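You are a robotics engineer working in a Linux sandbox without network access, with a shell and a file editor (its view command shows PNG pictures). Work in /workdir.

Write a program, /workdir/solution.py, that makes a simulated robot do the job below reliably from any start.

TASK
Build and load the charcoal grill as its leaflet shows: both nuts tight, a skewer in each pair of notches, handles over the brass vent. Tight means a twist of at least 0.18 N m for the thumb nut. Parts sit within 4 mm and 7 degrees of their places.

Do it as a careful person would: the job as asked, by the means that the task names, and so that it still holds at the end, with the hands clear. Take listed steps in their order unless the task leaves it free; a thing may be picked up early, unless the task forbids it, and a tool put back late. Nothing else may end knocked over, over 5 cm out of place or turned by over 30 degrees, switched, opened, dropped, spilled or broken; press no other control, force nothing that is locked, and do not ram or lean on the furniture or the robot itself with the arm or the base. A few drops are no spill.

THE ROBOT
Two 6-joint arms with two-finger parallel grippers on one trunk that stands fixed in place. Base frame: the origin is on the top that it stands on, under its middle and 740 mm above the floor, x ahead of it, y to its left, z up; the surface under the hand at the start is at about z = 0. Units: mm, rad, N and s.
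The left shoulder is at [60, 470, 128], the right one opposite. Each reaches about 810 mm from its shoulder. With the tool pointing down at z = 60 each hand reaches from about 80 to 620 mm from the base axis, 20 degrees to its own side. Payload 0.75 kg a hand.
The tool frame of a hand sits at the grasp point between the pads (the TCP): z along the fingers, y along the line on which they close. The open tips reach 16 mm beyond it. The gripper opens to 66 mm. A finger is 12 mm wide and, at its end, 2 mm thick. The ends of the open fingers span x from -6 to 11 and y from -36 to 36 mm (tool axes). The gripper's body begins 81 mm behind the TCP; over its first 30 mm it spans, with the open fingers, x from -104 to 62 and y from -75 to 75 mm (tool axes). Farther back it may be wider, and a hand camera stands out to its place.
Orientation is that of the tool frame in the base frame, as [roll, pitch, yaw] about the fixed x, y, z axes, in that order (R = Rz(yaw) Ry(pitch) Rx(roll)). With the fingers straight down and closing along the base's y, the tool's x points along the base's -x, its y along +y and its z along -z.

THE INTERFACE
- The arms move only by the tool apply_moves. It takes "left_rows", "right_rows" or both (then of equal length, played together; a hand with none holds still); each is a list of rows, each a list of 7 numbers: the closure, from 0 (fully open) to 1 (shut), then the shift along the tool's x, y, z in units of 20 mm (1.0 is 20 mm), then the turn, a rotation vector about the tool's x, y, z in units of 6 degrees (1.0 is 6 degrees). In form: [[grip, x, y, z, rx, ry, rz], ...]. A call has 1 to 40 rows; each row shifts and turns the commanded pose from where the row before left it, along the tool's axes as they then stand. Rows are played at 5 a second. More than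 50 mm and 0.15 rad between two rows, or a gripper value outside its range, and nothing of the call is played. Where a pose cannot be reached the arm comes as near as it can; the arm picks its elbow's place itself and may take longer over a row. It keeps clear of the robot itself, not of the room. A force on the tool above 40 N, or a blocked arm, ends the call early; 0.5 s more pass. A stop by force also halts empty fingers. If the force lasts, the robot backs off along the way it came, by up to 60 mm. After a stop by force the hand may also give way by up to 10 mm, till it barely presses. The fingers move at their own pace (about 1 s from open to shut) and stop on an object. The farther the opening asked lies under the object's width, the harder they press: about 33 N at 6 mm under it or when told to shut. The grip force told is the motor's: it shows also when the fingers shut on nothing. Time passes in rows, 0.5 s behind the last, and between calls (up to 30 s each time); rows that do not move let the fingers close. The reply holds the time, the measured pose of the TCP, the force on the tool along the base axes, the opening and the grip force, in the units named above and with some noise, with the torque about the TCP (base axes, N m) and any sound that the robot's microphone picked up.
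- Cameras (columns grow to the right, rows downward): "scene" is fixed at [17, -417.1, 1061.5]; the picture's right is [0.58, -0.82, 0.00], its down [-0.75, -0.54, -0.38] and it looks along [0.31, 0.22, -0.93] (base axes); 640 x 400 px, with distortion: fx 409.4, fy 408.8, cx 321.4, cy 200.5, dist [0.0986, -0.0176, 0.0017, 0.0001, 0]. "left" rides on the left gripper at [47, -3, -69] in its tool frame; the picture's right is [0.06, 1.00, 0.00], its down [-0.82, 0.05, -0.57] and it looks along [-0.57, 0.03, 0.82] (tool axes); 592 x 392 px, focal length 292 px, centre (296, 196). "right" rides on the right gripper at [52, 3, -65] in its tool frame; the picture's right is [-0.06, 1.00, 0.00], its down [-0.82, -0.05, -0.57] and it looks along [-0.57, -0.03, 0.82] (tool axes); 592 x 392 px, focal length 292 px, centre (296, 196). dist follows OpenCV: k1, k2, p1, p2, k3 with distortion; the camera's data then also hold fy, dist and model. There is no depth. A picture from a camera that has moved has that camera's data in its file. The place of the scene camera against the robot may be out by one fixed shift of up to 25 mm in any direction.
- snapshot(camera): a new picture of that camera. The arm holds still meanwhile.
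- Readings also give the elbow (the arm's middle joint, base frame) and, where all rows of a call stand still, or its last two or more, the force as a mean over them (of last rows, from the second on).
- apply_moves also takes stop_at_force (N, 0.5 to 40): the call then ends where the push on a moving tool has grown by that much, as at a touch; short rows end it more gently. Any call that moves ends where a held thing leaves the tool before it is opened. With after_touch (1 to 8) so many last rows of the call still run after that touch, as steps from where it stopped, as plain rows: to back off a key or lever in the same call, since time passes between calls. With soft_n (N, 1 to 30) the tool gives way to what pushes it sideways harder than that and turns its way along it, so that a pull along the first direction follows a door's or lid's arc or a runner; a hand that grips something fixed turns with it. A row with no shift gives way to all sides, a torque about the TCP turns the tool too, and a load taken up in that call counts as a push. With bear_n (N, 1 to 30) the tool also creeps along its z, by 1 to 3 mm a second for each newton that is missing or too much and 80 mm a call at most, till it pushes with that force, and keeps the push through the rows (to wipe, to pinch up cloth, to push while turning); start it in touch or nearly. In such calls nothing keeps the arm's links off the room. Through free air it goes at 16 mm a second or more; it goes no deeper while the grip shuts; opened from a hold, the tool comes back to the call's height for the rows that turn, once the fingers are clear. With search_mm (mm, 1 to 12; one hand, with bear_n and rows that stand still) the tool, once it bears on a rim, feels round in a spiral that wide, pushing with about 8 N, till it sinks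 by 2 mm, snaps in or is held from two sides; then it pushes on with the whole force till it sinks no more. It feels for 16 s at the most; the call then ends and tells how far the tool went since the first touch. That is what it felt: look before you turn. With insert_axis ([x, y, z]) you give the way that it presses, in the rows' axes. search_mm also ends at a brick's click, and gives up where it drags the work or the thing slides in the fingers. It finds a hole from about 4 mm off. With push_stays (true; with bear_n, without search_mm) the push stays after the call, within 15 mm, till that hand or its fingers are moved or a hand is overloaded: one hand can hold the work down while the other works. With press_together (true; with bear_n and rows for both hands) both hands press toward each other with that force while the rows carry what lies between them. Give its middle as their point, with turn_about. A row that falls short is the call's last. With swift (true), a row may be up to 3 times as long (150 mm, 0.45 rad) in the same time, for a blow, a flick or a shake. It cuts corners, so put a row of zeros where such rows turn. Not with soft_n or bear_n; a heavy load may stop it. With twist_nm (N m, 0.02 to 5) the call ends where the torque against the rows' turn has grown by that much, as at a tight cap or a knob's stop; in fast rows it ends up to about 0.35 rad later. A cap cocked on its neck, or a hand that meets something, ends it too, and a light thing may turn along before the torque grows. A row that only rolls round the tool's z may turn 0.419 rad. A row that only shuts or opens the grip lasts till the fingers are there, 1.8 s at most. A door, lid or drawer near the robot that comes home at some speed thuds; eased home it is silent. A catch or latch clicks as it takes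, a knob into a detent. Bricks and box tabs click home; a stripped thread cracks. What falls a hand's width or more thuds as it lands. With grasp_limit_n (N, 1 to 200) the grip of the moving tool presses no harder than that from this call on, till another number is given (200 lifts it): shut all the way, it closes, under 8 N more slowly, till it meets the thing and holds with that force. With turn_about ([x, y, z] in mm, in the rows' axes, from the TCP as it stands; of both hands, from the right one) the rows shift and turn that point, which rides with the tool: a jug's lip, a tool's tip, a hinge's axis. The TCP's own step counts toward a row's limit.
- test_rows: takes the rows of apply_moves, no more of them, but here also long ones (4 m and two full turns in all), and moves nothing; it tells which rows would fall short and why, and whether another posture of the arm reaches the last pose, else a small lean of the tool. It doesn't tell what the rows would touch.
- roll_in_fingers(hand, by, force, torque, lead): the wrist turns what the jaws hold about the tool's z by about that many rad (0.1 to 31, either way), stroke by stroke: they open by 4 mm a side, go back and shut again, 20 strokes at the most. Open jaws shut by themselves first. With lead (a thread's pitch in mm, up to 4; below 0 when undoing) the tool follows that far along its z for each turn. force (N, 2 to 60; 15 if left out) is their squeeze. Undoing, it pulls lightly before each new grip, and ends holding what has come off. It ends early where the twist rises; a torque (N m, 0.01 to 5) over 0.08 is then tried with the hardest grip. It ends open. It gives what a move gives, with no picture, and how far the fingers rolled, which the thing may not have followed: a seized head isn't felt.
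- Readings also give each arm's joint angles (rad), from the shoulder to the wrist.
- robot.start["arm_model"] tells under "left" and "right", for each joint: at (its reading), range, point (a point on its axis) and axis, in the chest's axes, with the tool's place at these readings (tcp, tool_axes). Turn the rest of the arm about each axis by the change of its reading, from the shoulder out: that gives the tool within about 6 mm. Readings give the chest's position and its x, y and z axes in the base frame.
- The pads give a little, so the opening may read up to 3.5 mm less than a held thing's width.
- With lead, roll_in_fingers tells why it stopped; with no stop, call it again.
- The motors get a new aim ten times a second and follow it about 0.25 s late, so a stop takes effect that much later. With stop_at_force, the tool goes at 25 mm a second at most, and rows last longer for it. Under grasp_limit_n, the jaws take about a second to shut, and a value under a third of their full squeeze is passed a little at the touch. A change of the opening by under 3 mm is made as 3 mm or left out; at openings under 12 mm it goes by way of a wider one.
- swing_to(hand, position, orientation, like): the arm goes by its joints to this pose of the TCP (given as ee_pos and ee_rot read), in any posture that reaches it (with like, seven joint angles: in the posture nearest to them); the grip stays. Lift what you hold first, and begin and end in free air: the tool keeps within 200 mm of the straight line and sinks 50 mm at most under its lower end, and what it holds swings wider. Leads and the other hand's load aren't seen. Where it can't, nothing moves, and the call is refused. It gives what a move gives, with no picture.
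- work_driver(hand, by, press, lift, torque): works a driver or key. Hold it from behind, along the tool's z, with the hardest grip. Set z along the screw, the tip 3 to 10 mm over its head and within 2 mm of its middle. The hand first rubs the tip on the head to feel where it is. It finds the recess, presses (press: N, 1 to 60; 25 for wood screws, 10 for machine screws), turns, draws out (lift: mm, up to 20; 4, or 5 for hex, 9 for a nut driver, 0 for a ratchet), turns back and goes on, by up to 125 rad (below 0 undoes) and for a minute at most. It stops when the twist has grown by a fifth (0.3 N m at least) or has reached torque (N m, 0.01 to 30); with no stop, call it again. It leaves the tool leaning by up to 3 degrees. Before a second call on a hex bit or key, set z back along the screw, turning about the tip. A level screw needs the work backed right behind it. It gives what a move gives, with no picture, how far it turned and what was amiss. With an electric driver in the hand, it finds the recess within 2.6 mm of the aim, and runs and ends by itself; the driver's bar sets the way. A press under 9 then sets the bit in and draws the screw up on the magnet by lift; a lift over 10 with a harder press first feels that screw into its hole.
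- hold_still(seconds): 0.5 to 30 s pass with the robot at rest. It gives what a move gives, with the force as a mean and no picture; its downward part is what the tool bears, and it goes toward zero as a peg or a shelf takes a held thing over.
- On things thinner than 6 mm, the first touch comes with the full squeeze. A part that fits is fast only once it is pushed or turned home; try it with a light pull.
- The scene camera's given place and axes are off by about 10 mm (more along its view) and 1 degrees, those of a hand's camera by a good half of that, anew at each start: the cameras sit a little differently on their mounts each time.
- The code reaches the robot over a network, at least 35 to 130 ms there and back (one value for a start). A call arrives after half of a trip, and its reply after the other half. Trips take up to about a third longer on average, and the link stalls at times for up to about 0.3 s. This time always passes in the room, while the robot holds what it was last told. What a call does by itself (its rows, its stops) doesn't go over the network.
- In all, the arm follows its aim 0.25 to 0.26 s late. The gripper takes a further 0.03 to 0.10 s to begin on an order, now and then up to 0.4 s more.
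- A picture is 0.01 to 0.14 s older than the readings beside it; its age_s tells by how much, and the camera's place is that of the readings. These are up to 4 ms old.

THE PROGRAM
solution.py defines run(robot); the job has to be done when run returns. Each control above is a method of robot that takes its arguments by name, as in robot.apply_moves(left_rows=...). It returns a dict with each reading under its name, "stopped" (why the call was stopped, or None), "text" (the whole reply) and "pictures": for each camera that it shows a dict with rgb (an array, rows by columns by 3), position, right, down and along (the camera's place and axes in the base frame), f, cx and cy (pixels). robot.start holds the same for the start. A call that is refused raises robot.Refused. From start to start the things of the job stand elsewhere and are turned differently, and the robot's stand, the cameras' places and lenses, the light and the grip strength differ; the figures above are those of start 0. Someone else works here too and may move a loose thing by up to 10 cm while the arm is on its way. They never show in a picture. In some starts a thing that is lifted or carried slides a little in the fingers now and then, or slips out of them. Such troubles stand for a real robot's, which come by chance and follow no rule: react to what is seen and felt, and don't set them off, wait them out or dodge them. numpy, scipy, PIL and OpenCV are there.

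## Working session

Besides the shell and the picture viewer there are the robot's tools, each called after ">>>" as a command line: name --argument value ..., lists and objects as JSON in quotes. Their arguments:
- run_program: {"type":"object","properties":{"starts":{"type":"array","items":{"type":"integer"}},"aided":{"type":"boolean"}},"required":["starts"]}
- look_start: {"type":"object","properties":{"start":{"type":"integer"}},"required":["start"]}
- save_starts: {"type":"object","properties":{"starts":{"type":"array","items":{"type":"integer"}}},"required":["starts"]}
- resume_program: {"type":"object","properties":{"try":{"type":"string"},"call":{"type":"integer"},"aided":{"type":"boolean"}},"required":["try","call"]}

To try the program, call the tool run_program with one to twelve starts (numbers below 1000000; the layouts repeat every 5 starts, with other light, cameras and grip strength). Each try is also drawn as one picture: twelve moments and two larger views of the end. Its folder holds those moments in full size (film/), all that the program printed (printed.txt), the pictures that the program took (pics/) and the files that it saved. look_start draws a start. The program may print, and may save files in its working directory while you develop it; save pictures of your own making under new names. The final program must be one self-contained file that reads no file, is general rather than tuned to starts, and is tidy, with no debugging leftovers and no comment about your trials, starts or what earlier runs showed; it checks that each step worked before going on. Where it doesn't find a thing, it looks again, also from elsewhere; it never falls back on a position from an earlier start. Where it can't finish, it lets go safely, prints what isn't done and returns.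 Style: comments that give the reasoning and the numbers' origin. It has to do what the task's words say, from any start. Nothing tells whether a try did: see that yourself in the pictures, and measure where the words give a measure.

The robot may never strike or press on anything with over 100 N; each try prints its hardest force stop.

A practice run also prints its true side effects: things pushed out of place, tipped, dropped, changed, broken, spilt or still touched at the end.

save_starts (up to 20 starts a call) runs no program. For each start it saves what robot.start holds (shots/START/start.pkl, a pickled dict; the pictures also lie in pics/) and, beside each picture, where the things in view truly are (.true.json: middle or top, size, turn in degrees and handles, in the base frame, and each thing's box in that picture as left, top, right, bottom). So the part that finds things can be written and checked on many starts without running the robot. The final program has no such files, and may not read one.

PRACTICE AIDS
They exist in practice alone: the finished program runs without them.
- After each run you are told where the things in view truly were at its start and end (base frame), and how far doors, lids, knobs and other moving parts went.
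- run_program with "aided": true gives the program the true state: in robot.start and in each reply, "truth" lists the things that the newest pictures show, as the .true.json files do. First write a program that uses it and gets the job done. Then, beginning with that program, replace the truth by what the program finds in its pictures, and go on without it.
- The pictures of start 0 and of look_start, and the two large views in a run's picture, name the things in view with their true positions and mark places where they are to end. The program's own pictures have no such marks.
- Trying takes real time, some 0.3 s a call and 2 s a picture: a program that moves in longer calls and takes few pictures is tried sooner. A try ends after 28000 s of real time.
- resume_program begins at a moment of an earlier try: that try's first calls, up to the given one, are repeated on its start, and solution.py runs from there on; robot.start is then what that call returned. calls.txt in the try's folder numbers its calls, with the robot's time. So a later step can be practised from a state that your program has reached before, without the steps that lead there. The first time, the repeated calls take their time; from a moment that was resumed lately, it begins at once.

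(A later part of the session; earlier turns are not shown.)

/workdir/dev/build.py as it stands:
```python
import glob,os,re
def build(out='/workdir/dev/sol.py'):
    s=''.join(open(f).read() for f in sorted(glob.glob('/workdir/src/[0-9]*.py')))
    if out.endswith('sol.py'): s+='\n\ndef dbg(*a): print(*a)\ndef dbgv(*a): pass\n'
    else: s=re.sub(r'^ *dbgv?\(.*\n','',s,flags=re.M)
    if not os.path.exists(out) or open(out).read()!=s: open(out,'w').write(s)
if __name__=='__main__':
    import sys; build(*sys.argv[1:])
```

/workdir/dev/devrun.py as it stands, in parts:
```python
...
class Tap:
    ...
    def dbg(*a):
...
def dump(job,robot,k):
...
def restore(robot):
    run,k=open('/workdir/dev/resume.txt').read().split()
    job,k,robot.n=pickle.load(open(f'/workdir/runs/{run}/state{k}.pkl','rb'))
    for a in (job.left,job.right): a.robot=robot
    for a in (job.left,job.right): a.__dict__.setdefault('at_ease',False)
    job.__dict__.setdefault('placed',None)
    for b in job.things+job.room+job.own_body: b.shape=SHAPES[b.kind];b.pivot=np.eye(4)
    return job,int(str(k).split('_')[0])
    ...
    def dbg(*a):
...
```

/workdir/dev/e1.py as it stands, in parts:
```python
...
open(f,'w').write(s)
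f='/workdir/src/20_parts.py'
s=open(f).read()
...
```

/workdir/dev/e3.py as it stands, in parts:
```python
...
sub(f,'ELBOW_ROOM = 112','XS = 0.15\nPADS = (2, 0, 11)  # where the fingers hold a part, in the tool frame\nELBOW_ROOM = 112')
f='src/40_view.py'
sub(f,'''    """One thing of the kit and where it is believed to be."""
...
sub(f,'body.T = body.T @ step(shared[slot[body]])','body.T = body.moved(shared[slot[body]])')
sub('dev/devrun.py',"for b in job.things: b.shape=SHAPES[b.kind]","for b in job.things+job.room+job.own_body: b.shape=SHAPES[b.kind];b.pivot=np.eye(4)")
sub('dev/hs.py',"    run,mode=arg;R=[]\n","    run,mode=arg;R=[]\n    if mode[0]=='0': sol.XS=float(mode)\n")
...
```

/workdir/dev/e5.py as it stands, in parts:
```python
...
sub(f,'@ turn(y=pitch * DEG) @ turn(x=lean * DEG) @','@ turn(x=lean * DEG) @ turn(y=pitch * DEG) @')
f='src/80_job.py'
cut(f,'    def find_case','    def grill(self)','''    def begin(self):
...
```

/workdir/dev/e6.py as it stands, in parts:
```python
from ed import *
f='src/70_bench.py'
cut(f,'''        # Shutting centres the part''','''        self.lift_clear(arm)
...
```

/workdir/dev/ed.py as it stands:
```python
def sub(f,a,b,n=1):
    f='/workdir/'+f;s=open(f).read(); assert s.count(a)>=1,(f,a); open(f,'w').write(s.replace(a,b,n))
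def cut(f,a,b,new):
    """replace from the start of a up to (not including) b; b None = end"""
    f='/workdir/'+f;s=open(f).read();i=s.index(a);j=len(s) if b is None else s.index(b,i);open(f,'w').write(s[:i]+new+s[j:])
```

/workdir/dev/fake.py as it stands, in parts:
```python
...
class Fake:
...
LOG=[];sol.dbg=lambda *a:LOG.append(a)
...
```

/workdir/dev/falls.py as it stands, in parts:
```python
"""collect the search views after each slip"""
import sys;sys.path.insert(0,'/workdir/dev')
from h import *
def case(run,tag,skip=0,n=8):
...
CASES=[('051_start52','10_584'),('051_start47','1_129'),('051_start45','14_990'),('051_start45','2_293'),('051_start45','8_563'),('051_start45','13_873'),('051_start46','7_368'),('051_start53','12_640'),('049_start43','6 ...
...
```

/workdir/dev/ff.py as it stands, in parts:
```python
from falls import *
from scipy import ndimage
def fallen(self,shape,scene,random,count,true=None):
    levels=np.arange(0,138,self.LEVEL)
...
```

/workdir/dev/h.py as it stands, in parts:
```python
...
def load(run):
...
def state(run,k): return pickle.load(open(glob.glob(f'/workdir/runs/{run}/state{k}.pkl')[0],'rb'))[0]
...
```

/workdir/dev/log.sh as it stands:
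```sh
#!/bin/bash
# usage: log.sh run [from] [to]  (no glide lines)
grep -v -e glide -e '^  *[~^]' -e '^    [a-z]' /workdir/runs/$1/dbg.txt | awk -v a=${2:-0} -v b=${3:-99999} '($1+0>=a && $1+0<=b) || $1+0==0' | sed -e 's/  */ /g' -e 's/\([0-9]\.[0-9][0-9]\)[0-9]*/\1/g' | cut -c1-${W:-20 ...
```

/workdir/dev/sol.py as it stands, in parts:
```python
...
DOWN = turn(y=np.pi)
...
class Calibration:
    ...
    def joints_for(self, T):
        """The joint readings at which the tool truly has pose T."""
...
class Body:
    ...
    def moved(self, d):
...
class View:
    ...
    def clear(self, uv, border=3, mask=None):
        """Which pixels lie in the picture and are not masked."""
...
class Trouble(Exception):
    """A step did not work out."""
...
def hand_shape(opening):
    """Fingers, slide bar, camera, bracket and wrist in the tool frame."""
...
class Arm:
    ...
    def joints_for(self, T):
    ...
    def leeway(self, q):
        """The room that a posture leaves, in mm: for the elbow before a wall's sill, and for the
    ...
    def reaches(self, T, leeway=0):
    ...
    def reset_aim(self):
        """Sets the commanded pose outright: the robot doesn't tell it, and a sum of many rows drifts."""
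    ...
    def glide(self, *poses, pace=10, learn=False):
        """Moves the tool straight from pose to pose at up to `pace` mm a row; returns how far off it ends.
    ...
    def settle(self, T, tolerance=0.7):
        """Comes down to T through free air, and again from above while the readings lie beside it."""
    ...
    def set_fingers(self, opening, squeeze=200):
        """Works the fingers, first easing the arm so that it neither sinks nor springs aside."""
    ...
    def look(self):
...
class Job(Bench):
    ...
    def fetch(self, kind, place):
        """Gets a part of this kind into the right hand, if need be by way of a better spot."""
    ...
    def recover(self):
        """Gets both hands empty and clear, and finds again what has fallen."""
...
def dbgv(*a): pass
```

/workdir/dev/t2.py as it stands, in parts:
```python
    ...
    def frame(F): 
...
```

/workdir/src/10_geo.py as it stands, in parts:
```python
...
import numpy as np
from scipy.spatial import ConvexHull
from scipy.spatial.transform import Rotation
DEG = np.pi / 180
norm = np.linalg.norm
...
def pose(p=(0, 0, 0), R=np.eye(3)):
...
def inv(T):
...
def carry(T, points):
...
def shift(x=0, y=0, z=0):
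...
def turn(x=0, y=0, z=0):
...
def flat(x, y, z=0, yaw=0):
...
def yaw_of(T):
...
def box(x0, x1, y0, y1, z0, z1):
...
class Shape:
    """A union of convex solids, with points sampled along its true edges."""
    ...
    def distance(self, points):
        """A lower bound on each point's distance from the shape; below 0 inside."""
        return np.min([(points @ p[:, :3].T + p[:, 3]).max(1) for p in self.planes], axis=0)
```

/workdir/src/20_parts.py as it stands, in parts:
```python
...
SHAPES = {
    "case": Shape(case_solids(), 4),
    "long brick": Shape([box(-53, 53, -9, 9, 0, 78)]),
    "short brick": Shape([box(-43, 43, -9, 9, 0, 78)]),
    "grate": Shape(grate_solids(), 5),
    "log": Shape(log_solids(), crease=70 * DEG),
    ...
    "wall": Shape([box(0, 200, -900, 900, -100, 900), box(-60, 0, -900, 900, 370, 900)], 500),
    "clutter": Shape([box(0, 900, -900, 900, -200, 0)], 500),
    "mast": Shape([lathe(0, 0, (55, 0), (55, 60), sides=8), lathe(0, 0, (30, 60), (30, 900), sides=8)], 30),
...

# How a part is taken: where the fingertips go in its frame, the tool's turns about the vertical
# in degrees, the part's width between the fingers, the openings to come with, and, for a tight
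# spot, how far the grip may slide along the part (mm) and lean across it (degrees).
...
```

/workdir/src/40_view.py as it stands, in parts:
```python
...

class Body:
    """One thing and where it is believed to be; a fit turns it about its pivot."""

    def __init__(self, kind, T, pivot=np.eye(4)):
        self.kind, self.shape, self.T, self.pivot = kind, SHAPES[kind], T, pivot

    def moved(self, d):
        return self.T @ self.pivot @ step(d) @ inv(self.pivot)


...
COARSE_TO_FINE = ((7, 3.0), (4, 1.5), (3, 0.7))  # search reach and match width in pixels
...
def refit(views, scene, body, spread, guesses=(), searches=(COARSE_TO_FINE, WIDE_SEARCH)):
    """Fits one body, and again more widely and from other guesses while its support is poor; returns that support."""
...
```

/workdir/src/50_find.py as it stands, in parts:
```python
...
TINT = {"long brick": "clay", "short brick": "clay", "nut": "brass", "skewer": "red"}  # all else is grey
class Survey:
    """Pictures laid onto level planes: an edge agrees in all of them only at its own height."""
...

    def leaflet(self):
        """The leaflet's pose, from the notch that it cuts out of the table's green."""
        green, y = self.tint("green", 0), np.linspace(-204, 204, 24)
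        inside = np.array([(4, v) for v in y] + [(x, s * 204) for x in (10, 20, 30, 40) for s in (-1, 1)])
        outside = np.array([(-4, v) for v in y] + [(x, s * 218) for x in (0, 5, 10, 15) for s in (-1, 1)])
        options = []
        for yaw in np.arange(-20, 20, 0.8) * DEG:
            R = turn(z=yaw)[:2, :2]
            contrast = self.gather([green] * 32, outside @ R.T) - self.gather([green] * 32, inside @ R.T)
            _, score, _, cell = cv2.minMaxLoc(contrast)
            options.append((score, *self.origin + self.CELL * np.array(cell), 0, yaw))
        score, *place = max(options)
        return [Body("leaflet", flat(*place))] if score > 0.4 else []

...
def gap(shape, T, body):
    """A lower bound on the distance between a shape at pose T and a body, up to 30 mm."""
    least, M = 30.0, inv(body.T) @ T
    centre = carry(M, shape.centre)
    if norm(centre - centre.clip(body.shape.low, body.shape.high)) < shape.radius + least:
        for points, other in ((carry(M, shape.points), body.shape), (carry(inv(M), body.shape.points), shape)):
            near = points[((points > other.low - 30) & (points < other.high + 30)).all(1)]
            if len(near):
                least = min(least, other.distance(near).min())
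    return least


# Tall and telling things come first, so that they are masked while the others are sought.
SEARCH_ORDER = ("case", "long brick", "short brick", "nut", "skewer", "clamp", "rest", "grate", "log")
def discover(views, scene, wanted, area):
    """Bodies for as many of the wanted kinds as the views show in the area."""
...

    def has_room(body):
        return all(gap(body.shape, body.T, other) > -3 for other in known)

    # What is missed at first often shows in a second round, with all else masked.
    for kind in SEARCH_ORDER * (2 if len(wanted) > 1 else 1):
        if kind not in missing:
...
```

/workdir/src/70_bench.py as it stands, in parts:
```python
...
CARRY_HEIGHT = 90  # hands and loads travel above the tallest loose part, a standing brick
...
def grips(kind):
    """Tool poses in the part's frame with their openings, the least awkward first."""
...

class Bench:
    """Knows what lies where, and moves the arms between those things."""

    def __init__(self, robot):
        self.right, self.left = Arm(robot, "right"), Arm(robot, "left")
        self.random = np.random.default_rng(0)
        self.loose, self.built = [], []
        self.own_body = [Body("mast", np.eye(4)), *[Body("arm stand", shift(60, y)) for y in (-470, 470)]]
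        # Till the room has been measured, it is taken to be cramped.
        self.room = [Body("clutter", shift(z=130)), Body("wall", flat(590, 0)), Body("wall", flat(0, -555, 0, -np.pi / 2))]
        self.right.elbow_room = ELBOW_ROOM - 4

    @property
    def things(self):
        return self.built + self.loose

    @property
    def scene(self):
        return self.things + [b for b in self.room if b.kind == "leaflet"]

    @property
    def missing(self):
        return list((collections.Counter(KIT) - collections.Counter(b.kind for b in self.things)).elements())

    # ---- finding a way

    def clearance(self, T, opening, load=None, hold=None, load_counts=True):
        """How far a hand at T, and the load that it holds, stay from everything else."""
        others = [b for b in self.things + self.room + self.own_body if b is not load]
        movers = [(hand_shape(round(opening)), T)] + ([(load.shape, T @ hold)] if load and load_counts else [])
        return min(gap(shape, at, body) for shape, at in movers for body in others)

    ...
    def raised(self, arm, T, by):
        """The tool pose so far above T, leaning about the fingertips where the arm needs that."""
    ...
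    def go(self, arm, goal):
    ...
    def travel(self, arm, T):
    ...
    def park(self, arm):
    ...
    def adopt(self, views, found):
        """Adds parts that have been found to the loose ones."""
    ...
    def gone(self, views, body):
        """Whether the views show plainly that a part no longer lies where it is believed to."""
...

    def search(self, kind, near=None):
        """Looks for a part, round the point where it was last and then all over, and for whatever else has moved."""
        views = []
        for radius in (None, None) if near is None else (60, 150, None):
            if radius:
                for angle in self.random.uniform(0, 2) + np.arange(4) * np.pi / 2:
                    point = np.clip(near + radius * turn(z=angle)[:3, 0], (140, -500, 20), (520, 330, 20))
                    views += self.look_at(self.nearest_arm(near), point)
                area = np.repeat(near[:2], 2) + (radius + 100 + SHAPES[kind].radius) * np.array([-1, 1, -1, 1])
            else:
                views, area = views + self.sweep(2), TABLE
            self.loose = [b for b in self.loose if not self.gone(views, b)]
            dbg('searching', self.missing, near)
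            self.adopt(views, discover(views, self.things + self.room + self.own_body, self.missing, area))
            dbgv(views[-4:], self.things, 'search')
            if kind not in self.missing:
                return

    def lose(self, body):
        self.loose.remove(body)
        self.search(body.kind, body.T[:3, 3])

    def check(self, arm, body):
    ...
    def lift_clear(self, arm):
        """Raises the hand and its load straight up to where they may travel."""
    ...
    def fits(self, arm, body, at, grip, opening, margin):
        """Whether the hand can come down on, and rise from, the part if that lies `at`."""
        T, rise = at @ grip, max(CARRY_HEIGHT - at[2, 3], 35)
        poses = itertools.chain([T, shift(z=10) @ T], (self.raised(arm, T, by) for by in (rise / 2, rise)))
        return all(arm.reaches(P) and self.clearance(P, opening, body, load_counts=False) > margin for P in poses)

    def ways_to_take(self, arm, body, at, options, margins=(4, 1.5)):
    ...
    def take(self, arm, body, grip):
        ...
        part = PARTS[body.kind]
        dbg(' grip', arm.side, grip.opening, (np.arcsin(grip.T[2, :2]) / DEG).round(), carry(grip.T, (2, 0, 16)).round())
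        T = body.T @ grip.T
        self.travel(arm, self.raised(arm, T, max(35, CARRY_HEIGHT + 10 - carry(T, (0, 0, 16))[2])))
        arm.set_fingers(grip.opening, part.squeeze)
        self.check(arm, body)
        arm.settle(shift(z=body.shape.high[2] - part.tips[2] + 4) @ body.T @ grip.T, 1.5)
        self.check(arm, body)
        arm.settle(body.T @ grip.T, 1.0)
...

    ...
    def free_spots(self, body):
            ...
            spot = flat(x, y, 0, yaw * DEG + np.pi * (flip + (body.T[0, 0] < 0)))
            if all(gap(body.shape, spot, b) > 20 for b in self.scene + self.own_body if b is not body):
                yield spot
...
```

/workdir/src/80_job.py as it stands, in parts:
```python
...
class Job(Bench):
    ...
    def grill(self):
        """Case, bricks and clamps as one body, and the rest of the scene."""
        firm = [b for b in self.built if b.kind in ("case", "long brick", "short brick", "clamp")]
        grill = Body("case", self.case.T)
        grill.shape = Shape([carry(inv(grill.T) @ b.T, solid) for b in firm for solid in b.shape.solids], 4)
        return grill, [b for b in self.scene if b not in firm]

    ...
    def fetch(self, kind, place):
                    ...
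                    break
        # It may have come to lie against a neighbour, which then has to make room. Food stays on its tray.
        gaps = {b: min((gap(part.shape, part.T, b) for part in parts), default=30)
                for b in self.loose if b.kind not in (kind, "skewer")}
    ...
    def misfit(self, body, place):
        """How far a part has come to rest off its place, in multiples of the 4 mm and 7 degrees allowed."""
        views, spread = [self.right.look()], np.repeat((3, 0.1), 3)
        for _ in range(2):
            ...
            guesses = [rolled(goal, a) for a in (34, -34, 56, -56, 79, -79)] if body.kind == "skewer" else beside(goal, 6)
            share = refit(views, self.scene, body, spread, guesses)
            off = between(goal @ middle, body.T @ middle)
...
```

```bash
cd /workdir/dev; cat > e.py <<'E'
from ed import *
sub('src/10_geo.py','from scipy.spatial import ConvexHull','from scipy import ndimage\nfrom scipy.spatial import ConvexHull')
sub('src/10_geo.py','''for p in self.planes], axis=0)
''','''for p in self.planes], axis=0)

    def near(self, points, margin):
        """Indices of the points in the shape's bounding box, grown by margin."""
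        return np.nonzero(((points > self.low - margin) & (points < self.high + margin)).all(1))[0]
''')
f='src/50_find.py'
sub(f,'near = points[((points > other.low - 30) & (points < other.high + 30)).all(1)]','near = points[other.near(points, 30)]')
sub(f,'''    def leaflet(self):''','''    def tumbled(self, kind, scene, random):
        """The likeliest poses of a thing that may lie anyhow, on the table or on something.

        Random poses are scored by the edges and the tint in the space that nothing known takes up.
        The best, if unlike each other, are varied over and over while the edges are made sharper.
        """
        shape, levels = SHAPES[kind], np.arange(0, 138, self.LEVEL)
        edges = (np.array([self.edges(z) for z in levels]).transpose(3, 2, 0, 1) / np.float32(255)) ** 2
        tint = np.array([self.tint(TINT.get(kind, "grey"), z) for z in levels]).T / 255
        origin, cell, last = np.r_[self.origin, 0], np.r_[self.CELL, self.CELL, self.LEVEL], np.subtract(tint.shape, 1)
        cells = np.indices(tint.shape).reshape(3, -1).T
        for body in scene:
            points = carry(inv(body.T), origin + cell * cells)
            near = body.shape.near(points, 2)
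            taken = tuple(cells[near[body.shape.distance(points[near]) < 2]].T)
            edges[taken] = tint[taken] = 0
        pick = random.choice(np.nonzero(~shape.smooth)[0], 120)
        spokes = shape.points[pick] - shape.centre

        def at(points):
            return tuple(np.clip((points - origin) / cell + 0.5, 0, last).astype(int).T)

        def scores(middles, R):
            offsets, along = spokes @ R.transpose(0, 2, 1), (shape.along[pick] @ R.transpose(0, 2, 1)).T
            bins = (np.arctan2(along[1], along[0]) / np.pi * self.BINS).round().astype(int) % self.BINS
            upper = np.maximum(shape.left[pick] @ R[:, 2].T, shape.right[pick] @ R[:, 2].T) > 0.4
            return ((blurred[at(middles[:, None] + offsets) + (bins,)] * upper).sum(0) / (upper.sum(0) + 5)
                    * tint[at(middles[:, None] + 0.7 * offsets[:, :20])].mean(0) ** 2)

        # Lying level, on a face and on the table are each given about even odds.
        angles = random.uniform((-np.pi, -1.1, -np.pi), (np.pi, 1.1, np.pi), (60000, 3))
        angles[::2, 0], angles[:30000, 1] = (angles[::2, 0] * 2 / np.pi).round() * np.pi / 2, 0
        R = Rotation.from_euler("xyz", angles).as_matrix()
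        middles = origin + cell * last * random.normal((0.5, 0.5, 0), (0.12, 0.12, 0.6), (len(R), 3)).clip(0, 1)
        middles[:, 2] -= (R[:, 2] @ spokes.T).min(1)
        half = shape.high - shape.centre
        stride = np.r_[2, 1, 1, 1 / np.sqrt(half @ half - half ** 2)]
        for blur in (5, 3, 2, 1):
            blurred = ndimage.uniform_filter(ndimage.maximum_filter(edges, (blur, blur, 1, 1)), (blur, blur, 1, 1))
            for _ in range(4):
                score = np.concatenate([scores(middles[k:k + 5000], R[k:k + 5000]) for k in range(0, len(R), 5000)])
                traits = np.c_[middles, np.abs(R.reshape(-1, 9)) * shape.radius / 2]
                best, left = [], np.argsort(-score)[:6000]
                while len(left) and len(best) < 30 * blur:
                    best.append(left[0])
                    left = left[norm(traits[left] - traits[left[0]], axis=1) > 14]
                middles, R = middles[best * 50], R[best * 50]
                steps = random.normal(0, blur * stride, (len(R), 6)) * np.linspace(0, 2, 50).repeat(len(best))[:, None]
                middles = middles + np.einsum("nij,nj->ni", R, steps[:, :3])
                R = R @ Rotation.from_rotvec(steps[:, 3:]).as_matrix()
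        return [pose(middles[k], R[k]) @ shift(*-shape.centre) for k in range(len(best))]

    def leaflet(self):''')
open('/workdir/'+f,'a').write('''

def discover_fallen(views, scene, unmasked, kind, near, random):
    """A body, in a list, for a part that has fallen near this point, maybe onto the unmasked things."""
    area = np.repeat(near[:2], 2) + (70 + SHAPES[kind].radius) * np.array([-1, 1, -1, 1])
    best, found, middle = 0.65, [], shift(*SHAPES[kind].centre)
    for T in Survey(views, [b for b in scene if b not in unmasked], area).tumbled(kind, scene, random):
        alike = [T @ middle @ turn(x=roll * DEG) @ inv(middle) for roll in range(0, 360, ROLLS_ALIKE.get(kind, 360))]
        body = Body(kind, max(alike, key=lambda P: P[2, 2]))
        share = refit(views, scene, body, TUMBLED, [body.T @ turn(z=np.pi)], [COARSE_TO_FINE])
        if share > best and has_room(body, scene) and carry(body.T, body.shape.corners)[:, 2].min() > -4:
            best, found = share, [body]
    dbg('fallen', kind, best, [(carry(b.T, b.shape.centre), b.T[2, :3] * 100) for b in found])
    return found
''')
sub(f,'''
    def has_room(body):
        return all(gap(body.shape, body.T, other) > -3 for other in known)

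''','')
sub(f,'has_room(body):','has_room(body, known):',2)
sub(f,'''# Tall and telling''','''def has_room(body, scene):
    return all(gap(body.shape, body.T, other) > -3 for other in scene)


# Tall and telling''')
sub('src/20_parts.py','''
# How a part is taken''','''ROLLS_ALIKE = {"long brick": 180, "short brick": 180, "nut": 180, "log": 60}  # degrees about its x

# How a part is taken''')
sub('src/20_parts.py','''    "clutter":''','''    "room for hands": Shape([box(-70, 70, -90, 90, -110, 188)], 10),  # round a brick that lies flat
    "clutter":''')
f='src/40_view.py'
sub(f,'''

class Body:''','''TUMBLED = np.repeat((3, 0.1), 3)


class Body:''')
sub(f,'''pivot=np.eye(4)):
        self.kind, self.shape, self.T, self.pivot = kind, SHAPES[kind], T, pivot
''','''pivot=np.eye(4), shape=None):
        self.kind, self.shape, self.T, self.pivot = kind, shape or SHAPES[kind], T, pivot

    @property
    def toppled(self):
        """Whether it lies on its side on the table."""
        return abs(self.T[2, 1]) > 0.85 and carry(self.T, self.shape.centre)[2] < 20

    @property
    def with_room(self):
        """The space that has to be free for the hands to get at it."""
        return Body("room for hands", self.T) if self.toppled and "brick" in self.kind else self
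''')
f='src/80_job.py'
sub(f,'''        grill = Body("case", self.case.T)
        grill.shape = Shape([carry(inv(grill.T) @ b.T, solid) for b in firm for solid in b.shape.solids], 4)
        return grill, [''','''        shape = Shape([carry(inv(self.case.T) @ b.T, solid) for b in firm for solid in b.shape.solids], 4)
        return Body("case", self.case.T, shape=shape), [''')
sub(f,'views, spread = [self.right.look()], np.repeat((3, 0.1), 3)','views = [self.right.look()]')
sub(f,'refit(views, self.scene, body, spread, guesses)','refit(views, self.scene, body, TUMBLED, guesses)')
sub(f,'''        # It may have come to lie against''','''        if any(self.set_upright(b) for b in parts if b.toppled):
            raise Trouble(f"a {kind} had toppled")
        # It may have come to lie against''')
sub(f,'gap(part.shape, part.T, b) for part','gap(b.shape, b.T, part.with_room) for part')
f='src/70_bench.py'
sub(f,'''        self.loose, self.built = [], []
''','''        self.loose, self.built = [], []
        self.lost_at = {}  # for each kind, where one last went missing
''')
sub(f,'def search(self, kind, near=None):','def search(self, kind):')
sub(f,'''        views = []
        for radius in''','''        views, near = [], self.lost_at.get(kind)
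        for radius in''')
sub(f,'''            self.loose = [b for b in self.loose if not self.gone(views, b)]
''','''            for body in [b for b in self.loose if self.gone(views, b)]:
                self.forget(body)
''')
sub(f,'''self.adopt(views, discover(views, self.things + self.room + self.own_body, self.missing, area))
''','''self.adopt(views, discover(views, self.obstacles, self.missing, area))
            for lost in [k for k in self.missing if k in self.lost_at and len(views) > 4]:
                self.loose += discover_fallen(views, self.obstacles, self.built, lost, self.lost_at[lost], self.random)
''')
sub(f,'''    def lose(self, body):
        self.loose.remove(body)
        self.search(body.kind, body.T[:3, 3])
''','''    def forget(self, body):
        self.loose.remove(body)
        self.lost_at[body.kind] = carry(body.T, body.shape.centre)

    def lose(self, body):
        self.forget(body)
        self.search(body.kind)
''')
sub(f,'''    @property
    def missing''','''    @property
    def obstacles(self):
        return self.things + self.room + self.own_body

    @property
    def missing''')
sub(f,'others = [b for b in self.things + self.room + self.own_body if','others = [b for b in self.obstacles if')
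sub(f,'''        poses = itertools.chain([T, shift(z=10) @ T], (self.raised(arm, T, by) for by in (rise / 2, rise)))
        return all(arm.reaches(P) and self.clearance(P, opening, body, load_counts=False) > margin for P in poses)
''','''        poses = itertools.chain([T, at @ shift(z=10) @ grip], (self.raised(arm, T, by) for by in (rise / 2, rise)))
        return carry(T, hand_shape(round(opening)).corners)[:, 2].min() > -2 and all(
            arm.reaches(P) and self.clearance(P, opening, body, load_counts=False) > margin for P in poses)
''')
sub(f,'''        T = body.T @ grip.T
        self.travel(arm, self.raised(arm, T, max(35, CARRY_HEIGHT + 10 - carry(T, (0, 0, 16))[2])))
''','''        over = shift(z=body.shape.high[2] - part.tips[2] + 4)
        T = body.T @ over @ grip.T
        self.travel(arm, self.raised(arm, T, max(35 - over[2, 3], CARRY_HEIGHT + 10 - carry(T, (0, 0, 16))[2])))
''')
sub(f,'arm.settle(shift(z=body.shape.high[2] - part.tips[2] + 4) @ body.T @ grip.T, 1.5)','arm.settle(body.T @ over @ grip.T, 1.5)')
sub(f,'gap(body.shape, spot, b) > 20','gap(body.shape, spot, b.with_room) > 20')
open('/workdir/'+f,'a').write('''
    # ---- setting up what has toppled

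    def set_upright(self, body):
        """Tips a brick or a rest back onto its foot and finds it again; False if the hands can't get at it."""
        x, y, _ = carry(body.T, body.shape.centre)
        frames = [flat(x, y, 0, yaw_of(body.T) + angle) for angle in (0, np.pi)]  # it tips toward their y
        if "brick" in body.kind:
            tipped = any(self.tip_brick(body, frame, pitch * DEG) for pitch in (40, 28) for frame in frames)
        else:
            tipped = body.kind == "rest" and self.roll_rest(body, min(frames, key=lambda F: F[:, 1] @ body.T[:, 2]))
        if tipped:
            self.lose(body)
        return tipped

    def roll_rest(self, rest, frame):
        """Rolls the rest over like a pencil, with shut fingers that press on its body and stroke across."""
        start, end = frame @ shift(0, 4, 9), frame @ shift(0, 26, 9)
        for arm, grip in itertools.product((self.right, self.left), grips("rest")):
            if all(self.fits(arm, rest, at, grip.T, 0, 1.5) for at in (start, end)):
                self.travel(arm, self.raised(arm, start @ grip.T, CARRY_HEIGHT))
                arm.set_fingers(0)
                arm.settle(shift(z=8) @ start @ grip.T)
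                arm.glide(start @ grip.T, end @ grip.T, pace=2)
                self.lift_clear(arm)
                return True
        return False

    def tip_brick(self, brick, frame, pitch):
        """A flat brick is too wide for the jaws: one hand swings it up against the other's fingertips."""
        lifter, stop = (self.right, self.left) if frame[1, 1] > 0 else (self.left, self.right)
        # The fingertips press on its narrow side, 6 mm deep. Its far edge slides back by its thickness.
        arc = [frame @ shift(y=39 - 18 * t) @ turn(x=-t * np.pi / 2) @ shift(0, -78 + 6, 12) @ turn(x=t * np.pi / 2)
               for t in np.linspace(0, 1, 10)]
        ways = {lifter: [arc[0] @ shift(y=-14), *arc], stop: [frame @ shift(0, y, 1 + 10 * np.sin(pitch)) for y in (54, 40)]}
        for arm, lean in ((lifter, pitch), (stop, -pitch)):
            # Each hand leans away from the brick and touches it with the upper corners of its tips.
            hands = [turn(x=lean) @ flat(0, -5 * np.sign(lean), 0, yaw * DEG) @ DOWN @ shift(-3.5, 0, -16) for yaw in (90, -90)]
            hands = [H for H in hands if all(self.fits(arm, brick, at, H, 44, 2) for at in ways[arm])]
            if not hands:
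                return False
            ways[arm] = [at @ max(hands, key=lambda H: H[2, 0]) for at in ways[arm]]
        waiting = Body("hand", ways[stop][-1], shape=hand_shape(44))
        if gap(waiting.shape, ways[lifter][-1], waiting) < 5:
            return False
        dbg(' tipping', lifter.side, pitch / DEG)
        self.park(lifter)
        try:
            for arm in (stop, lifter):
                arm.set_fingers(44)
                self.go(arm, arm.joints_for(self.raised(arm, ways[arm][0], CARRY_HEIGHT)))
                arm.reset_aim()
                arm.settle(ways[arm][0], 1.5)
                arm.glide(*ways[arm][1:], pace=4)
                self.own_body.append(waiting)
            stop.glide(ways[stop][0])
            for arm in (lifter, stop):
                self.lift_clear(arm)
                self.park(arm)
        finally:
            self.own_body = [b for b in self.own_body if b is not waiting]
        return True
''')
sub('dev/devrun.py',"    job.__dict__.setdefault('placed',None)\n","    job.__dict__.setdefault('placed',None);job.__dict__.setdefault('lost_at',{})\n")
E
python e.py; cat > t1.py <<'E'
from falls import *
for run,tag in CASES[:3]+CASES[4:6]:
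    job,body,V=case(run,tag);job.lost_at={};t0=time.time()
    found=discover_fallen(V,job.obstacles,job.built,body.kind,carry(body.T,body.shape.centre),np.random.default_rng(1));print(round(time.time()-t0))
E
python t1.py; cat fake.py | head -60; cat fk.sh
```

```text
fallen clamp 0.65 []
14
fallen long brick 0.9193482869994254 [(array([184.35,  46.04,   8.09]), array([ -1.77, -99.98,  -0.44]))]
11
fallen rest 0.856101568508635 [(array([ 351.9 , -202.21,    7.44]), array([  0.14, -99.99,  -1.34]))]
17
fallen log 0.7331678425224284 [(array([ 506.2 , -233.18,   13.83]), array([-0.15,  7.74, 99.7 ]))]
6
fallen nut 0.7700294629228639 [(array([ 432.36, -262.91,    8.96]), array([ -0.39,  -0.85, 100.  ]))]
6
"""Planning check with a perfect robot and no pictures."""
from h import *
import traceback,copy
W=pickle.load(open('/workdir/dev/worlds.pkl','rb'))
class Fake:
    class Refused(Exception): pass
    def __init__(s):
        s.start=pickle.load(open('/workdir/shots/0/start.pkl','rb'));s.T={h:reading(s.start,h) for h in('left','right')};s.o={'left':66,'right':66};s.rows=0;s.kind=None
    def reply(s):
        o=dict(stopped=None,text='')
        for h in s.T:
            o[h+'_ee_pos']=s.T[h][:3,3];o[h+'_ee_rot']=Rotation.from_matrix(s.T[h][:3,:3]).as_euler('xyz');o[h+'_opening']=s.o[h];o[h+"_joint angles"]=[0]*7;o[h+'_ft_force']=o[h+'_wrist_torque']=[0,0,0]
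        return o
    def apply_moves(s,**kw):
        for h in s.T:
            for r in kw.get(h+'_rows',[]):
                s.T[h]=s.T[h]@step(np.r_[np.array(r[1:4])*20,np.array(r[4:])*6*DEG]);s.rows+=1
                s.o[h]=PARTS[s.kind].width-.7 if r[0]==1 else 66*(1-r[0])
        s.rows+=3
        return s.reply()
    def swing_to(s,hand,position,orientation,like=None):
        s.T[hand]=pose(position,Rotation.from_euler('xyz',orientation).as_matrix());return s.reply()
class V:
    T=np.eye(4)
    def visible(s,*a): return []
Arm.lag=lambda s,q,w:np.zeros(6);Arm.look=lambda s:V()
sol.fit=lambda *a,**k:0;sol.support=lambda *a:(1,100)
LOG=[];sol.dbg=lambda *a:LOG.append(a)
def make(st,seed=0):
    w=copy.deepcopy(W[st]);r=Fake();job=Job(r);rng=np.random.default_rng(seed)
    job.loose=[Body(*b) for b in w['B']];job.room=[Body(*b) for b in w['room']]
    if len(job.loose)<21: job.loose.append(Body('skewer',shift(y=-47)@min((b.T for b in job.loose if b.kind=='skewer'),key=lambda T:T[1,3])))
    for a in(job.left,job.right):
        a.calibration.errors=w['C'][a.side].errors if not seed else W[20+seed%5]['C'][a.side].errors*rng.choice([-1,1],24)
    job.right.elbow_room=-carry(inv(job.room[-1].T)@job.right.calibration.shoulder,job.right.calibration.errors[6:9])[0]
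    job.right.elbow_room=float(os.environ.get("ROOM",np.clip(ELBOW_ROOM,job.right.elbow_room-12,job.right.elbow_room)))
    job.case=job.loose.pop(0);job.built.append(job.case)
    if seed:
        for _ in range(3):
            b=job.loose[rng.integers(20)]
            for _ in range(50):
                a=rng.uniform(0,7);d=rng.uniform(30,100);T=shift(d*np.cos(a),d*np.sin(a))@b.T@turn(z=rng.uniform(-.3,.3))
                if all(gap(b.shape,T,o)>10 for o in job.things+job.room+job.own_body if o is not b) and b.kind!='skewer': b.T=T;break
    return r,job
def go(st,seed,verbose=False):
    r,job=make(st,seed);out=[]
    for k,(kind,place) in enumerate(STEPS):
        r.kind=kind;t=time.process_time();n=r.rows;LOG.clear()
        try: job.install(kind,place);e=''
        except Exception as x:
            e=repr(x)
            if not isinstance(x,Trouble): e=traceback.format_exc()[-300:]
            b=job.left.held or job.right.held or next(b for b in job.loose if b.kind==kind);e+=str(b.T[:3,3].round())
            job.loose.remove(b);job.built.append(b);b.T=job.case.T@place
            for a in(job.left,job.right): a.held=None;a.swing([job.rest_posture(a)])
        if verbose or e or time.process_time()-t>15: print(st,seed,k,kind,'cpu',round(time.process_time()-t,1),'s',(r.rows-n)//5,[l[1:] for l in LOG if l[0] in(' spot',' grip')],e)
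if __name__=='__main__':
    Job.tighten=lambda s,arm,b:setattr(b,"T",shift(z=-6)@b.T) or True
    for seed in eval(sys.argv[2]):
        for st in eval(sys.argv[1]): go(st,seed,len(sys.argv)>3)
#!/bin/bash
# fk.sh layoutsA layoutsB seeds [v]
cd /workdir
timeout ${T:-500} python -u dev/fake.py "$1" "$3" $4 > dev/o1.txt 2>&1 &
timeout ${T:-500} python -u dev/fake.py "$2" "$3" $4 > dev/o2.txt 2>&1; wait
cat dev/o1.txt dev/o2.txt | sed -e 's/array//g' -e "s/[][(),']/ /g" -e 's/\. / /g' -e 's/-0 /0 /g' -e 's/  */ /g' | cut -c1-170
```

```bash
cd /workdir/dev; cat > t1.py <<'E'
from falls import *
job,body,V=case(*CASES[0]);near=carry(body.T,body.shape.centre)
area = np.repeat(near[:2], 2) + (70 + body.shape.radius) * np.array([-1, 1, -1, 1])
S=Survey(V,[b for b in job.obstacles if b not in job.built],area)
for seed in range(5):
    o=[]
    for k,T in enumerate(S.tumbled('clamp',job.obstacles,np.random.default_rng(seed))):
        b=Body('clamp',T);sh=refit(V,job.obstacles,b,TUMBLED,[T@turn(z=np.pi)],[COARSE_TO_FINE]);o.append((round(float(sh),2),k,carry(b.T,b.shape.centre).round().tolist(),round(float(b.T[2,2]),1),round(float(min(gap(b.shape,b.T,x) for x in job.obstacles)),1)))
    print(o[0],sorted(o)[::-1][:2])
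E
python t1.py
```

```text
(0.9, 0, [216.0, -94.0, 96.0], 1.0, -0.3) [(0.9, 0, [216.0, -94.0, 96.0], 1.0, -0.3), (0.36, 1, [285.0, -142.0, 89.0], -0.8, -7.8)]
(0.58, 0, [216.0, -94.0, 96.0], -1.0, -0.7) [(0.58, 0, [216.0, -94.0, 96.0], -1.0, -0.7), (0.36, 29, [292.0, -142.0, 89.0], -0.4, -11.7)]
(0.58, 0, [216.0, -94.0, 96.0], -1.0, -0.7) [(0.58, 0, [216.0, -94.0, 96.0], -1.0, -0.7), (0.37, 16, [286.0, -136.0, 88.0], -0.8, -11.6)]
(0.3, 0, [279.0, -118.0, 110.0], -0.9, -2.3) [(0.57, 15, [216.0, -95.0, 96.0], -1.0, -0.4), (0.35, 11, [287.0, -142.0, 91.0], -0.7, -10.3)]
(0.58, 0, [216.0, -94.0, 96.0], -1.0, -0.7) [(0.58, 0, [216.0, -94.0, 96.0], -1.0, -0.7), (0.35, 7, [287.0, -140.0, 88.0], -0.7, -9.9)]
```

```bash
cd /workdir/dev; cat > e.py <<'E'
from ed import *
f='src/50_find.py'
cut(f,'    best, found, middle = 0.65',"    dbg('fallen'",'''    best, found, middle = 0.65, [], shift(*SHAPES[kind].centre)
    for T in Survey(views, [b for b in scene if b not in unmasked], area).tumbled(kind, scene, random):
        body = Body(kind, T, middle)
        share = refit(views, scene, body, TUMBLED, map(body.moved, np.pi * np.eye(6)[3:]), [COARSE_TO_FINE])
        if share > best and has_room(body, scene) and carry(body.T, body.shape.corners)[:, 2].min() > -4:
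            alike = [body.moved((0, 0, 0, roll * DEG, 0, 0)) for roll in range(0, 360, ROLLS_ALIKE.get(kind, 360))]
            best, found = share, [Body(kind, max(alike, key=lambda P: P[2, 2]))]
''')
E
python e.py; cat > t1.py <<'E'
from falls import *
for run,tag in CASES[:1]*2+CASES[1:3]:
    job,body,V=case(run,tag);job.lost_at={};t0=time.time()
    found=discover_fallen(V,job.obstacles,job.built,body.kind,carry(body.T,body.shape.centre),np.random.default_rng());print(round(time.time()-t0))
    pickle.dump(found,open(f'/workdir/dev/found_{run}.pkl','wb'))
E
python t1.py; cat > t2.py <<'E'
from falls import *
import fake
for run,tag in CASES[:3]:
    job,body,V=case(run,tag,0,0);job.lost_at={};t0=time.time();r=fake.Fake();r.kind=body.kind
    b=pickle.load(open(f'/workdir/dev/found_{run}.pkl','rb'))[0];job.loose.append(b)
    for a in(job.left,job.right): a.robot=r;a.held=None;r.T[a.side]=a.aim
    job.lose=lambda b:0;job.check=lambda *a:0;job.measure_hold=lambda *a:0;fake.LOG.clear()
    print(b.kind,b.toppled,job.set_upright(b) if b.toppled else job.fetch(*STEPS[10]),[l for l in fake.LOG if l[0] in(' tipping',' grip',' spot')],round(time.time()-t0))
E
python t2.py
```

```text
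fallen clamp 0.8949110909382175 [(array([215.76, -94.06,  95.87]), array([-0.17, -1.08, 99.99]))]
18
fallen clamp 0.8921030232596205 [(array([215.77, -94.07,  95.87]), array([-0.18, -1.09, 99.99]))]
19
fallen long brick 0.9251144312124755 [(array([184.36,  46.06,   8.07]), array([-1.75, 99.98,  0.5 ]))]
14
fallen rest 0.85394911159601 [(array([ 351.91, -202.23,    7.4 ]), array([-0.06, 99.99, -1.44]))]
22
clamp False None [(' grip', 'right', 66, array([-0.,  0.]), array([0., 0., 4.]))] 0
long brick True False [] 0
rest True True [] 12
```

```bash
cd /workdir/dev; cat > t2.py <<'E'
from falls import *
import fake
run,tag=CASES[1]
job,body,V=case(run,tag,0,0);job.lost_at={};r=fake.Fake();r.kind=body.kind
b=pickle.load(open(f'/workdir/dev/found_{run}.pkl','rb'))[0];job.loose.append(b)
for a in(job.left,job.right): a.robot=r;a.held=None;r.T[a.side]=a.aim
job.lose=lambda b:0
F=flat(184,46,0,yaw_of(b.T));print(yaw_of(F)/DEG,[(o.kind,carry(inv(F),o.T[:3,3]).round()[:2].tolist(),round(gap(o.shape,o.T,b.with_room))) for o in job.things if norm((o.T-F)[:3,3])<260])
f0=job.fits
def fits(arm,body,at,H,op,m):
    ok=f0(arm,body,at,H,op,m)
    if not ok:
        T=at@H;print(arm.side,T[:3,2].round(1),'x up',T[2,0].round(1),'z',at[2,3].round(),'leeway',round(arm.leeway(arm.joints_for(T))),'low',carry(T,hand_shape(44).corners)[:,2].min().round(),min((round(gap(hand_shape(44),T,o)),o.kind) for o in job.obstacles if o is not body))
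    return ok
job.fits=fits
print(job.set_upright(b))
E
python t2.py
```

```text
-142.88344610865607 [('case', [46.0, 198.0], -64), ('long brick', [-207.0, 155.0], 30), ('long brick', [-207.0, 89.0], 30), ('short brick', [-202.0, -6.0], 30), ('short brick', [-98.0, -60.0], -8), ('clamp', [-124.0, -156.0], 18), ('long brick', [-0.0, 39.0], -70)]
left [ 0.4 -0.5 -0.8] x up -0.6 z 12.0 leeway 2 low 6.0 (0, 'short brick')
left [ 0.4 -0.5 -0.8] x up 0.6 z 12.0 leeway 2 low 6.0 (-5, 'short brick')
right [-0.4  0.5 -0.8] x up -0.6 z 12.0 leeway 28 low 6.0 (-14, 'case')
right [-0.4  0.5 -0.8] x up 0.6 z 12.0 leeway 28 low 6.0 (-12, 'case')
left [ 0.3 -0.4 -0.9] x up -0.5 z 12.0 leeway 4 low 7.0 (-5, 'short brick')
left [ 0.3 -0.4 -0.9] x up 0.5 z 12.0 leeway 3 low 7.0 (-5, 'short brick')
right [-0.3  0.4 -0.9] x up -0.5 z 12.0 leeway 29 low 7.0 (-16, 'case')
right [-0.3  0.4 -0.9] x up 0.5 z 12.0 leeway 28 low 7.0 (-17, 'case')
False
```

```bash
cd /workdir; echo "051_start47 1_129" > dev/resume.txt; cat > dev/patch.py <<'E'
from h import *
def main(job,robot):
    import devrun
    job.recover();devrun.dump(job,robot,'1_%d'%robot.n)
    arm=job.right;b=next(b for b in job.loose if b.toppled)
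    def tell(tag):
        v=arm.look();sol.dbgv(v,job.things,tag)
        sol.dbg(tag,'tips',carry(arm.tool,(2,0,16)),robot.last['right_ft_force'],[(t['centre'],t['yaw'],t['tilt']) for t in robot.truth if 'long' in t['name'] and t['tilt']>5])
    x,y,_=carry(b.T,b.shape.centre);H=turn(z=np.pi/2)@DOWN@shift(-3.5,0,-16)
    F=flat(x,y,18,37*DEG)
    H=max((H,turn(z=np.pi)@H),key=lambda H:arm.leeway(arm.joints_for(F@H))-abs(arm.joints_for(F@H)[5]))
    job.travel(arm,shift(z=90)@F@H);arm.set_fingers(56);arm.settle(shift(z=4)@F@H);tell('above')
    arm.glide(shift(z=-6)@F@H,pace=3);tell('pressed')
    G=shift(-30,0)@F;arm.glide(shift(z=-6)@G@H,pace=4);tell('dragged')
    G=shift(-20,0)@G@turn(z=-37*DEG);arm.glide(shift(z=-6)@G@H,pace=4);tell('turned')
    job.lift_clear(arm);tell('up')
E
```

```text
(no output)
```

>>> resume_program --try "051_start47" --call 129 --aided true

```text
start 47: the program ran to its end; ended at 415 s after 38 calls; force stops 0; side effects: none; picture: runs/053_start47/film.png
truly, at the start (base frame, mm): grill case middle [270.0, -140.0, 53.0], turned -98.0 degrees; long firebrick middle [256.0, 42.0, 39.0], turned 2.0 degrees; long firebrick middle [233.0, 103.0, 39.0], turned -13.0 degrees; long firebrick middle [447.0, 46.0, 39.0], turned 1.0 degrees; long firebrick middle [407.0, 100.0, 39.0], turned -6.0 degrees; short firebrick middle [231.0, 153.0, 39.0], turned -11.0 degrees; short firebrick middle [346.0, 173.0, 39.0], turned -23.0 degrees; fire grate middle [459.0, -471.0, 9.0], turned -86.0 degrees; charcoal log middle [497.0, -20.0, 13.0], turned 13.0 degrees; charcoal log middle [484.0, -153.0, 13.0], turned 9.0 degrees; charcoal log middle [489.0, -242.0, 13.0], turned -12.0 degrees; brick clamp middle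 [194.0, 246.0, 14.0], turned -117.0 degrees; brick clamp middle [589.0, 129.0, 14.0], turned -58.0 degrees; skewer rest middle [382.0, -159.0, 10.0], turned -97.0 degrees; skewer rest middle [437.0, -166.0, 10.0], turned -90.0 degrees; tuna skewer middle [276.0, -363.0, 15.0], turned -89.0 degrees
truly, at the end (base frame, mm): grill case middle [270.0, -140.0, 53.0], turned -98.0 degrees; long firebrick middle [315.0, -200.0, 55.0], turned 82.0 degrees; long firebrick middle [160.0, 55.0, 9.0], turned 24.0 degrees; long firebrick middle [447.0, 46.0, 39.0], turned 1.0 degrees; long firebrick middle [407.0, 100.0, 39.0], turned -6.0 degrees; short firebrick middle [231.0, 153.0, 39.0], turned -11.0 degrees; short firebrick middle [346.0, 173.0, 39.0], turned -23.0 degrees; fire grate middle [459.0, -471.0, 9.0], turned -86.0 degrees; charcoal log middle [497.0, -20.0, 13.0], turned 13.0 degrees; charcoal log middle [484.0, -153.0, 13.0], turned 9.0 degrees; charcoal log middle [489.0, -242.0, 13.0], turned -12.0 degrees; brick clamp middle [194.0, 246.0, 14.0], turned -117.0 degrees; brick clamp middle [589.0, 129.0, 14.0], turned -58.0 degrees; skewer rest middle [382.0, -159.0, 10.0], turned -97.0 degrees; skewer rest middle [437.0, -166.0, 10.0], turned -90.0 degrees; tuna skewer middle [276.0, -363.0, 15.0], turned -89.0 degrees
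```

```bash
cd /workdir; W=200 dev/log.sh $(ls runs | tail -1) 128 445
```

```text
136 TRUTH differs long brick [188. 46. 9.] yaw 37.0 tilt 90 223
142 searching ['long brick'] [182.1 -0.4 128.6]
142 long brick [(0.19, 0.23), (0.22, 0.2), (0.2, 0.16)]
151 searching ['long brick'] [182.1 -0.4 128.6]
151 long brick [(0.17, 0.26), (0.15, 0.25), (0.11, 0.25), (0.1, 0.25), (0.12, 0.22)]
151 fallen long brick 0.92 [(array([184.4, 45.9, 9. ]), array([ -2.2, -100. , 0.1]))]
159 above tips [183.4 47.4 22.1] [0.0, 1.5, 2.2] [([188.0, 46.0, 9.0], 37.0, 90)]
161 pressed tips [183.6 48. 18. ] [0.4, 1.1, 13.8] [([188.0, 46.0, 9.0], 37.0, 90)]
163 dragged tips [159.4 48.3 18.4] [3.1, 9.9, 3.4] [([176.0, 47.0, 9.0], 35.0, 90)]
165 TRUTH differs long brick [160. 55. 9.] yaw 24.0 tilt 90 26
165 turned tips [147.5 48.3 18. ] [2.7, -2.0, 10.8] [([160.0, 55.0, 9.0], 24.0, 90)]
167 up tips [147.9 48.6 90.8] [-0.6, 2.9, -3.8] [([160.0, 55.0, 9.0], 24.0, 90)]
```

```bash
cd /workdir/dev; cat > e.py <<'E'
from ed import *
f='src/70_bench.py'
cut(f,'    def set_upright',None,'''    def set_upright(self, body):
        """Tips a brick or a rest back onto its foot and finds it again; False if no hand gets at it."""
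        for (opening, path), arm in itertools.product(tipping_strokes(body), (self.right, self.left)):
            if all(self.fits(arm, body, np.eye(4), T, opening, 2) for T in path):
                dbg(' tipping', arm.side, opening, path[0][:3, 2], path[0][2, 0])
                self.travel(arm, self.raised(arm, path[0], CARRY_HEIGHT))
                arm.set_fingers(opening)
                arm.settle(path[0], 1.0)
                arm.glide(*path[1:], pace=4)
                arm.set_fingers(opening)
                self.lift_clear(arm)
                self.lose(body)
                return True
        return False
''')
sub(f,'''class Bench:''','''def tipping_strokes(body):
    """Yields openings and tool paths that tip a toppled brick or rest toward the y of a frame on the table."""
    def hand(lean, yaw, pitch=0):
        return turn(x=lean * DEG) @ turn(z=yaw * DEG) @ DOWN @ turn(y=pitch * DEG) @ shift(-3.5, 0, -16)

    frames = [flat(*carry(body.T, body.shape.centre)[:2], 0, yaw_of(body.T) + angle) for angle in (0, np.pi)]
    if body.kind == "rest":
        # It rolls like a pencil under shut fingers that press on it and stroke toward its foot.
        frame = min(frames, key=lambda F: F[:, 1] @ body.T[:, 2])
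        for pitch, lean, yaw, x in itertools.product((0, 20, -20), (0, 20, -20), (0, 180), (0, 60, -60)):
            yield 0, [frame @ shift(x, y, z) @ hand(lean, yaw, pitch) for y, z in ((4, 20), (4, 11.5), (26, 11.5))]
    elif "brick" in body.kind:
        # It is too wide for the jaws, but friction lifts it if the tips push on its narrow side while they rise.
        # Its far edge slides on at first; then the tips follow a circle round that edge, pressing a little.
        arc = [carry(shift(y=39 + ADVANCE * min(t / 40, 1)) @ turn(x=-t * DEG), (0, min(t / 12, 4) - 78, 13)) for t in range(0, 86, 5)]
        for lean, opening, yaw, frame in itertools.product((30, 20, 45), (44, 24), (90, -90), frames):
            corner = carry(turn(x=lean * DEG), (0, 5, 0))
            yield opening, [frame @ shift(*p + (0, 4, 0) - corner) @ hand(lean, yaw) for p in [arc[0] - (0, 12, 1), *arc]]
ADVANCE = 20


class Bench:''')
E
python e.py; echo "053_start47 1_151" > resume.txt; cat > patch.py <<'E'
from h import *
def main(job,robot):
    b=next(b for b in job.loose if b.toppled)
    sol.dbg('result',job.set_upright(b))
E
cat > t2.py <<'E'
from falls import *
import fake
job=state('053_start47','1_151');r=fake.Fake();r.kind='long brick'
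for a in(job.left,job.right): a.robot=r;a.held=None;r.T[a.side]=a.aim
job.lose=lambda b:0
print(job.set_upright(next(b for b in job.loose if b.toppled)),[l for l in fake.LOG if l[0] in(' tipping',' grip',' spot')])
E
time python t2.py
```

```text
Traceback (most recent call last):
  File "/workdir/dev/t2.py", line 3, in <module>
    job=state('053_start47','1_151');r=fake.Fake();r.kind='long brick'
  File "/workdir/dev/h.py", line 87, in state
    def state(run,k): return pickle.load(open(glob.glob(f'/workdir/runs/{run}/state{k}.pkl')[0],'rb'))[0]
                                              ~~~~~~~~~~~~~~~~~~~~~~~~~~~~~~~~~~~~~~~~~~~~~~^^^
IndexError: list index out of range

real	0m0.950s
user	0m0.642s
sys	0m0.121s
```

```bash
cd /workdir/dev; ls ../runs/053_start47/state*; s=$(basename ../runs/053_start47/state* .pkl); s=${s#state}; sed -i "s/1_151/$s/" t2.py resume.txt; python t2.py
```

```text
../runs/053_start47/state1_153.pkl
True [(' tipping', 'left', 24, array([ 0.3 , -0.4 , -0.87]), np.float64(-0.5))]
```

>>> resume_program --try "053_start47" --call 153 --aided true

```text
start 47: the program ran to its end; ended at 454 s after 28 calls; force stops 0; side effects: none; picture: runs/054_start47/film.png
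truly, at the start (base frame, mm): grill case middle [270.0, -140.0, 53.0], turned -98.0 degrees; long firebrick middle [256.0, 42.0, 39.0], turned 2.0 degrees; long firebrick middle [233.0, 103.0, 39.0], turned -13.0 degrees; long firebrick middle [447.0, 46.0, 39.0], turned 1.0 degrees; long firebrick middle [407.0, 100.0, 39.0], turned -6.0 degrees; short firebrick middle [231.0, 153.0, 39.0], turned -11.0 degrees; short firebrick middle [346.0, 173.0, 39.0], turned -23.0 degrees; fire grate middle [459.0, -471.0, 9.0], turned -86.0 degrees; charcoal log middle [497.0, -20.0, 13.0], turned 13.0 degrees; charcoal log middle [484.0, -153.0, 13.0], turned 9.0 degrees; charcoal log middle [489.0, -242.0, 13.0], turned -12.0 degrees; brick clamp middle [194.0, 246.0, 14.0], turned -117.0 degrees; brick clamp middle [589.0, 129.0, 14.0], turned -58.0 degrees; skewer rest middle [382.0, -159.0, 10.0], turned -97.0 degrees; skewer rest middle [437.0, -166.0, 10.0], turned -90.0 degrees; tuna skewer middle [276.0, -363.0, 15.0], turned -89.0 degrees
truly, at the end (base frame, mm): grill case middle [270.0, -140.0, 53.0], turned -98.0 degrees; long firebrick middle [315.0, -200.0, 55.0], turned 82.0 degrees; long firebrick middle [192.0, 41.0, 9.0], turned 37.0 degrees; long firebrick middle [447.0, 46.0, 39.0], turned 1.0 degrees; long firebrick middle [407.0, 100.0, 39.0], turned -6.0 degrees; short firebrick middle [231.0, 153.0, 39.0], turned -11.0 degrees; short firebrick middle [346.0, 173.0, 39.0], turned -23.0 degrees; fire grate middle [459.0, -471.0, 9.0], turned -86.0 degrees; charcoal log middle [497.0, -20.0, 13.0], turned 13.0 degrees; charcoal log middle [484.0, -153.0, 13.0], turned 9.0 degrees; charcoal log middle [489.0, -242.0, 13.0], turned -12.0 degrees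; brick clamp middle [194.0, 246.0, 14.0], turned -117.0 degrees; brick clamp middle [589.0, 129.0, 14.0], turned -58.0 degrees; skewer rest middle [382.0, -159.0, 10.0], turned -97.0 degrees; skewer rest middle [437.0, -166.0, 10.0], turned -90.0 degrees; tuna skewer middle [276.0, -363.0, 15.0], turned -89.0 degrees
```

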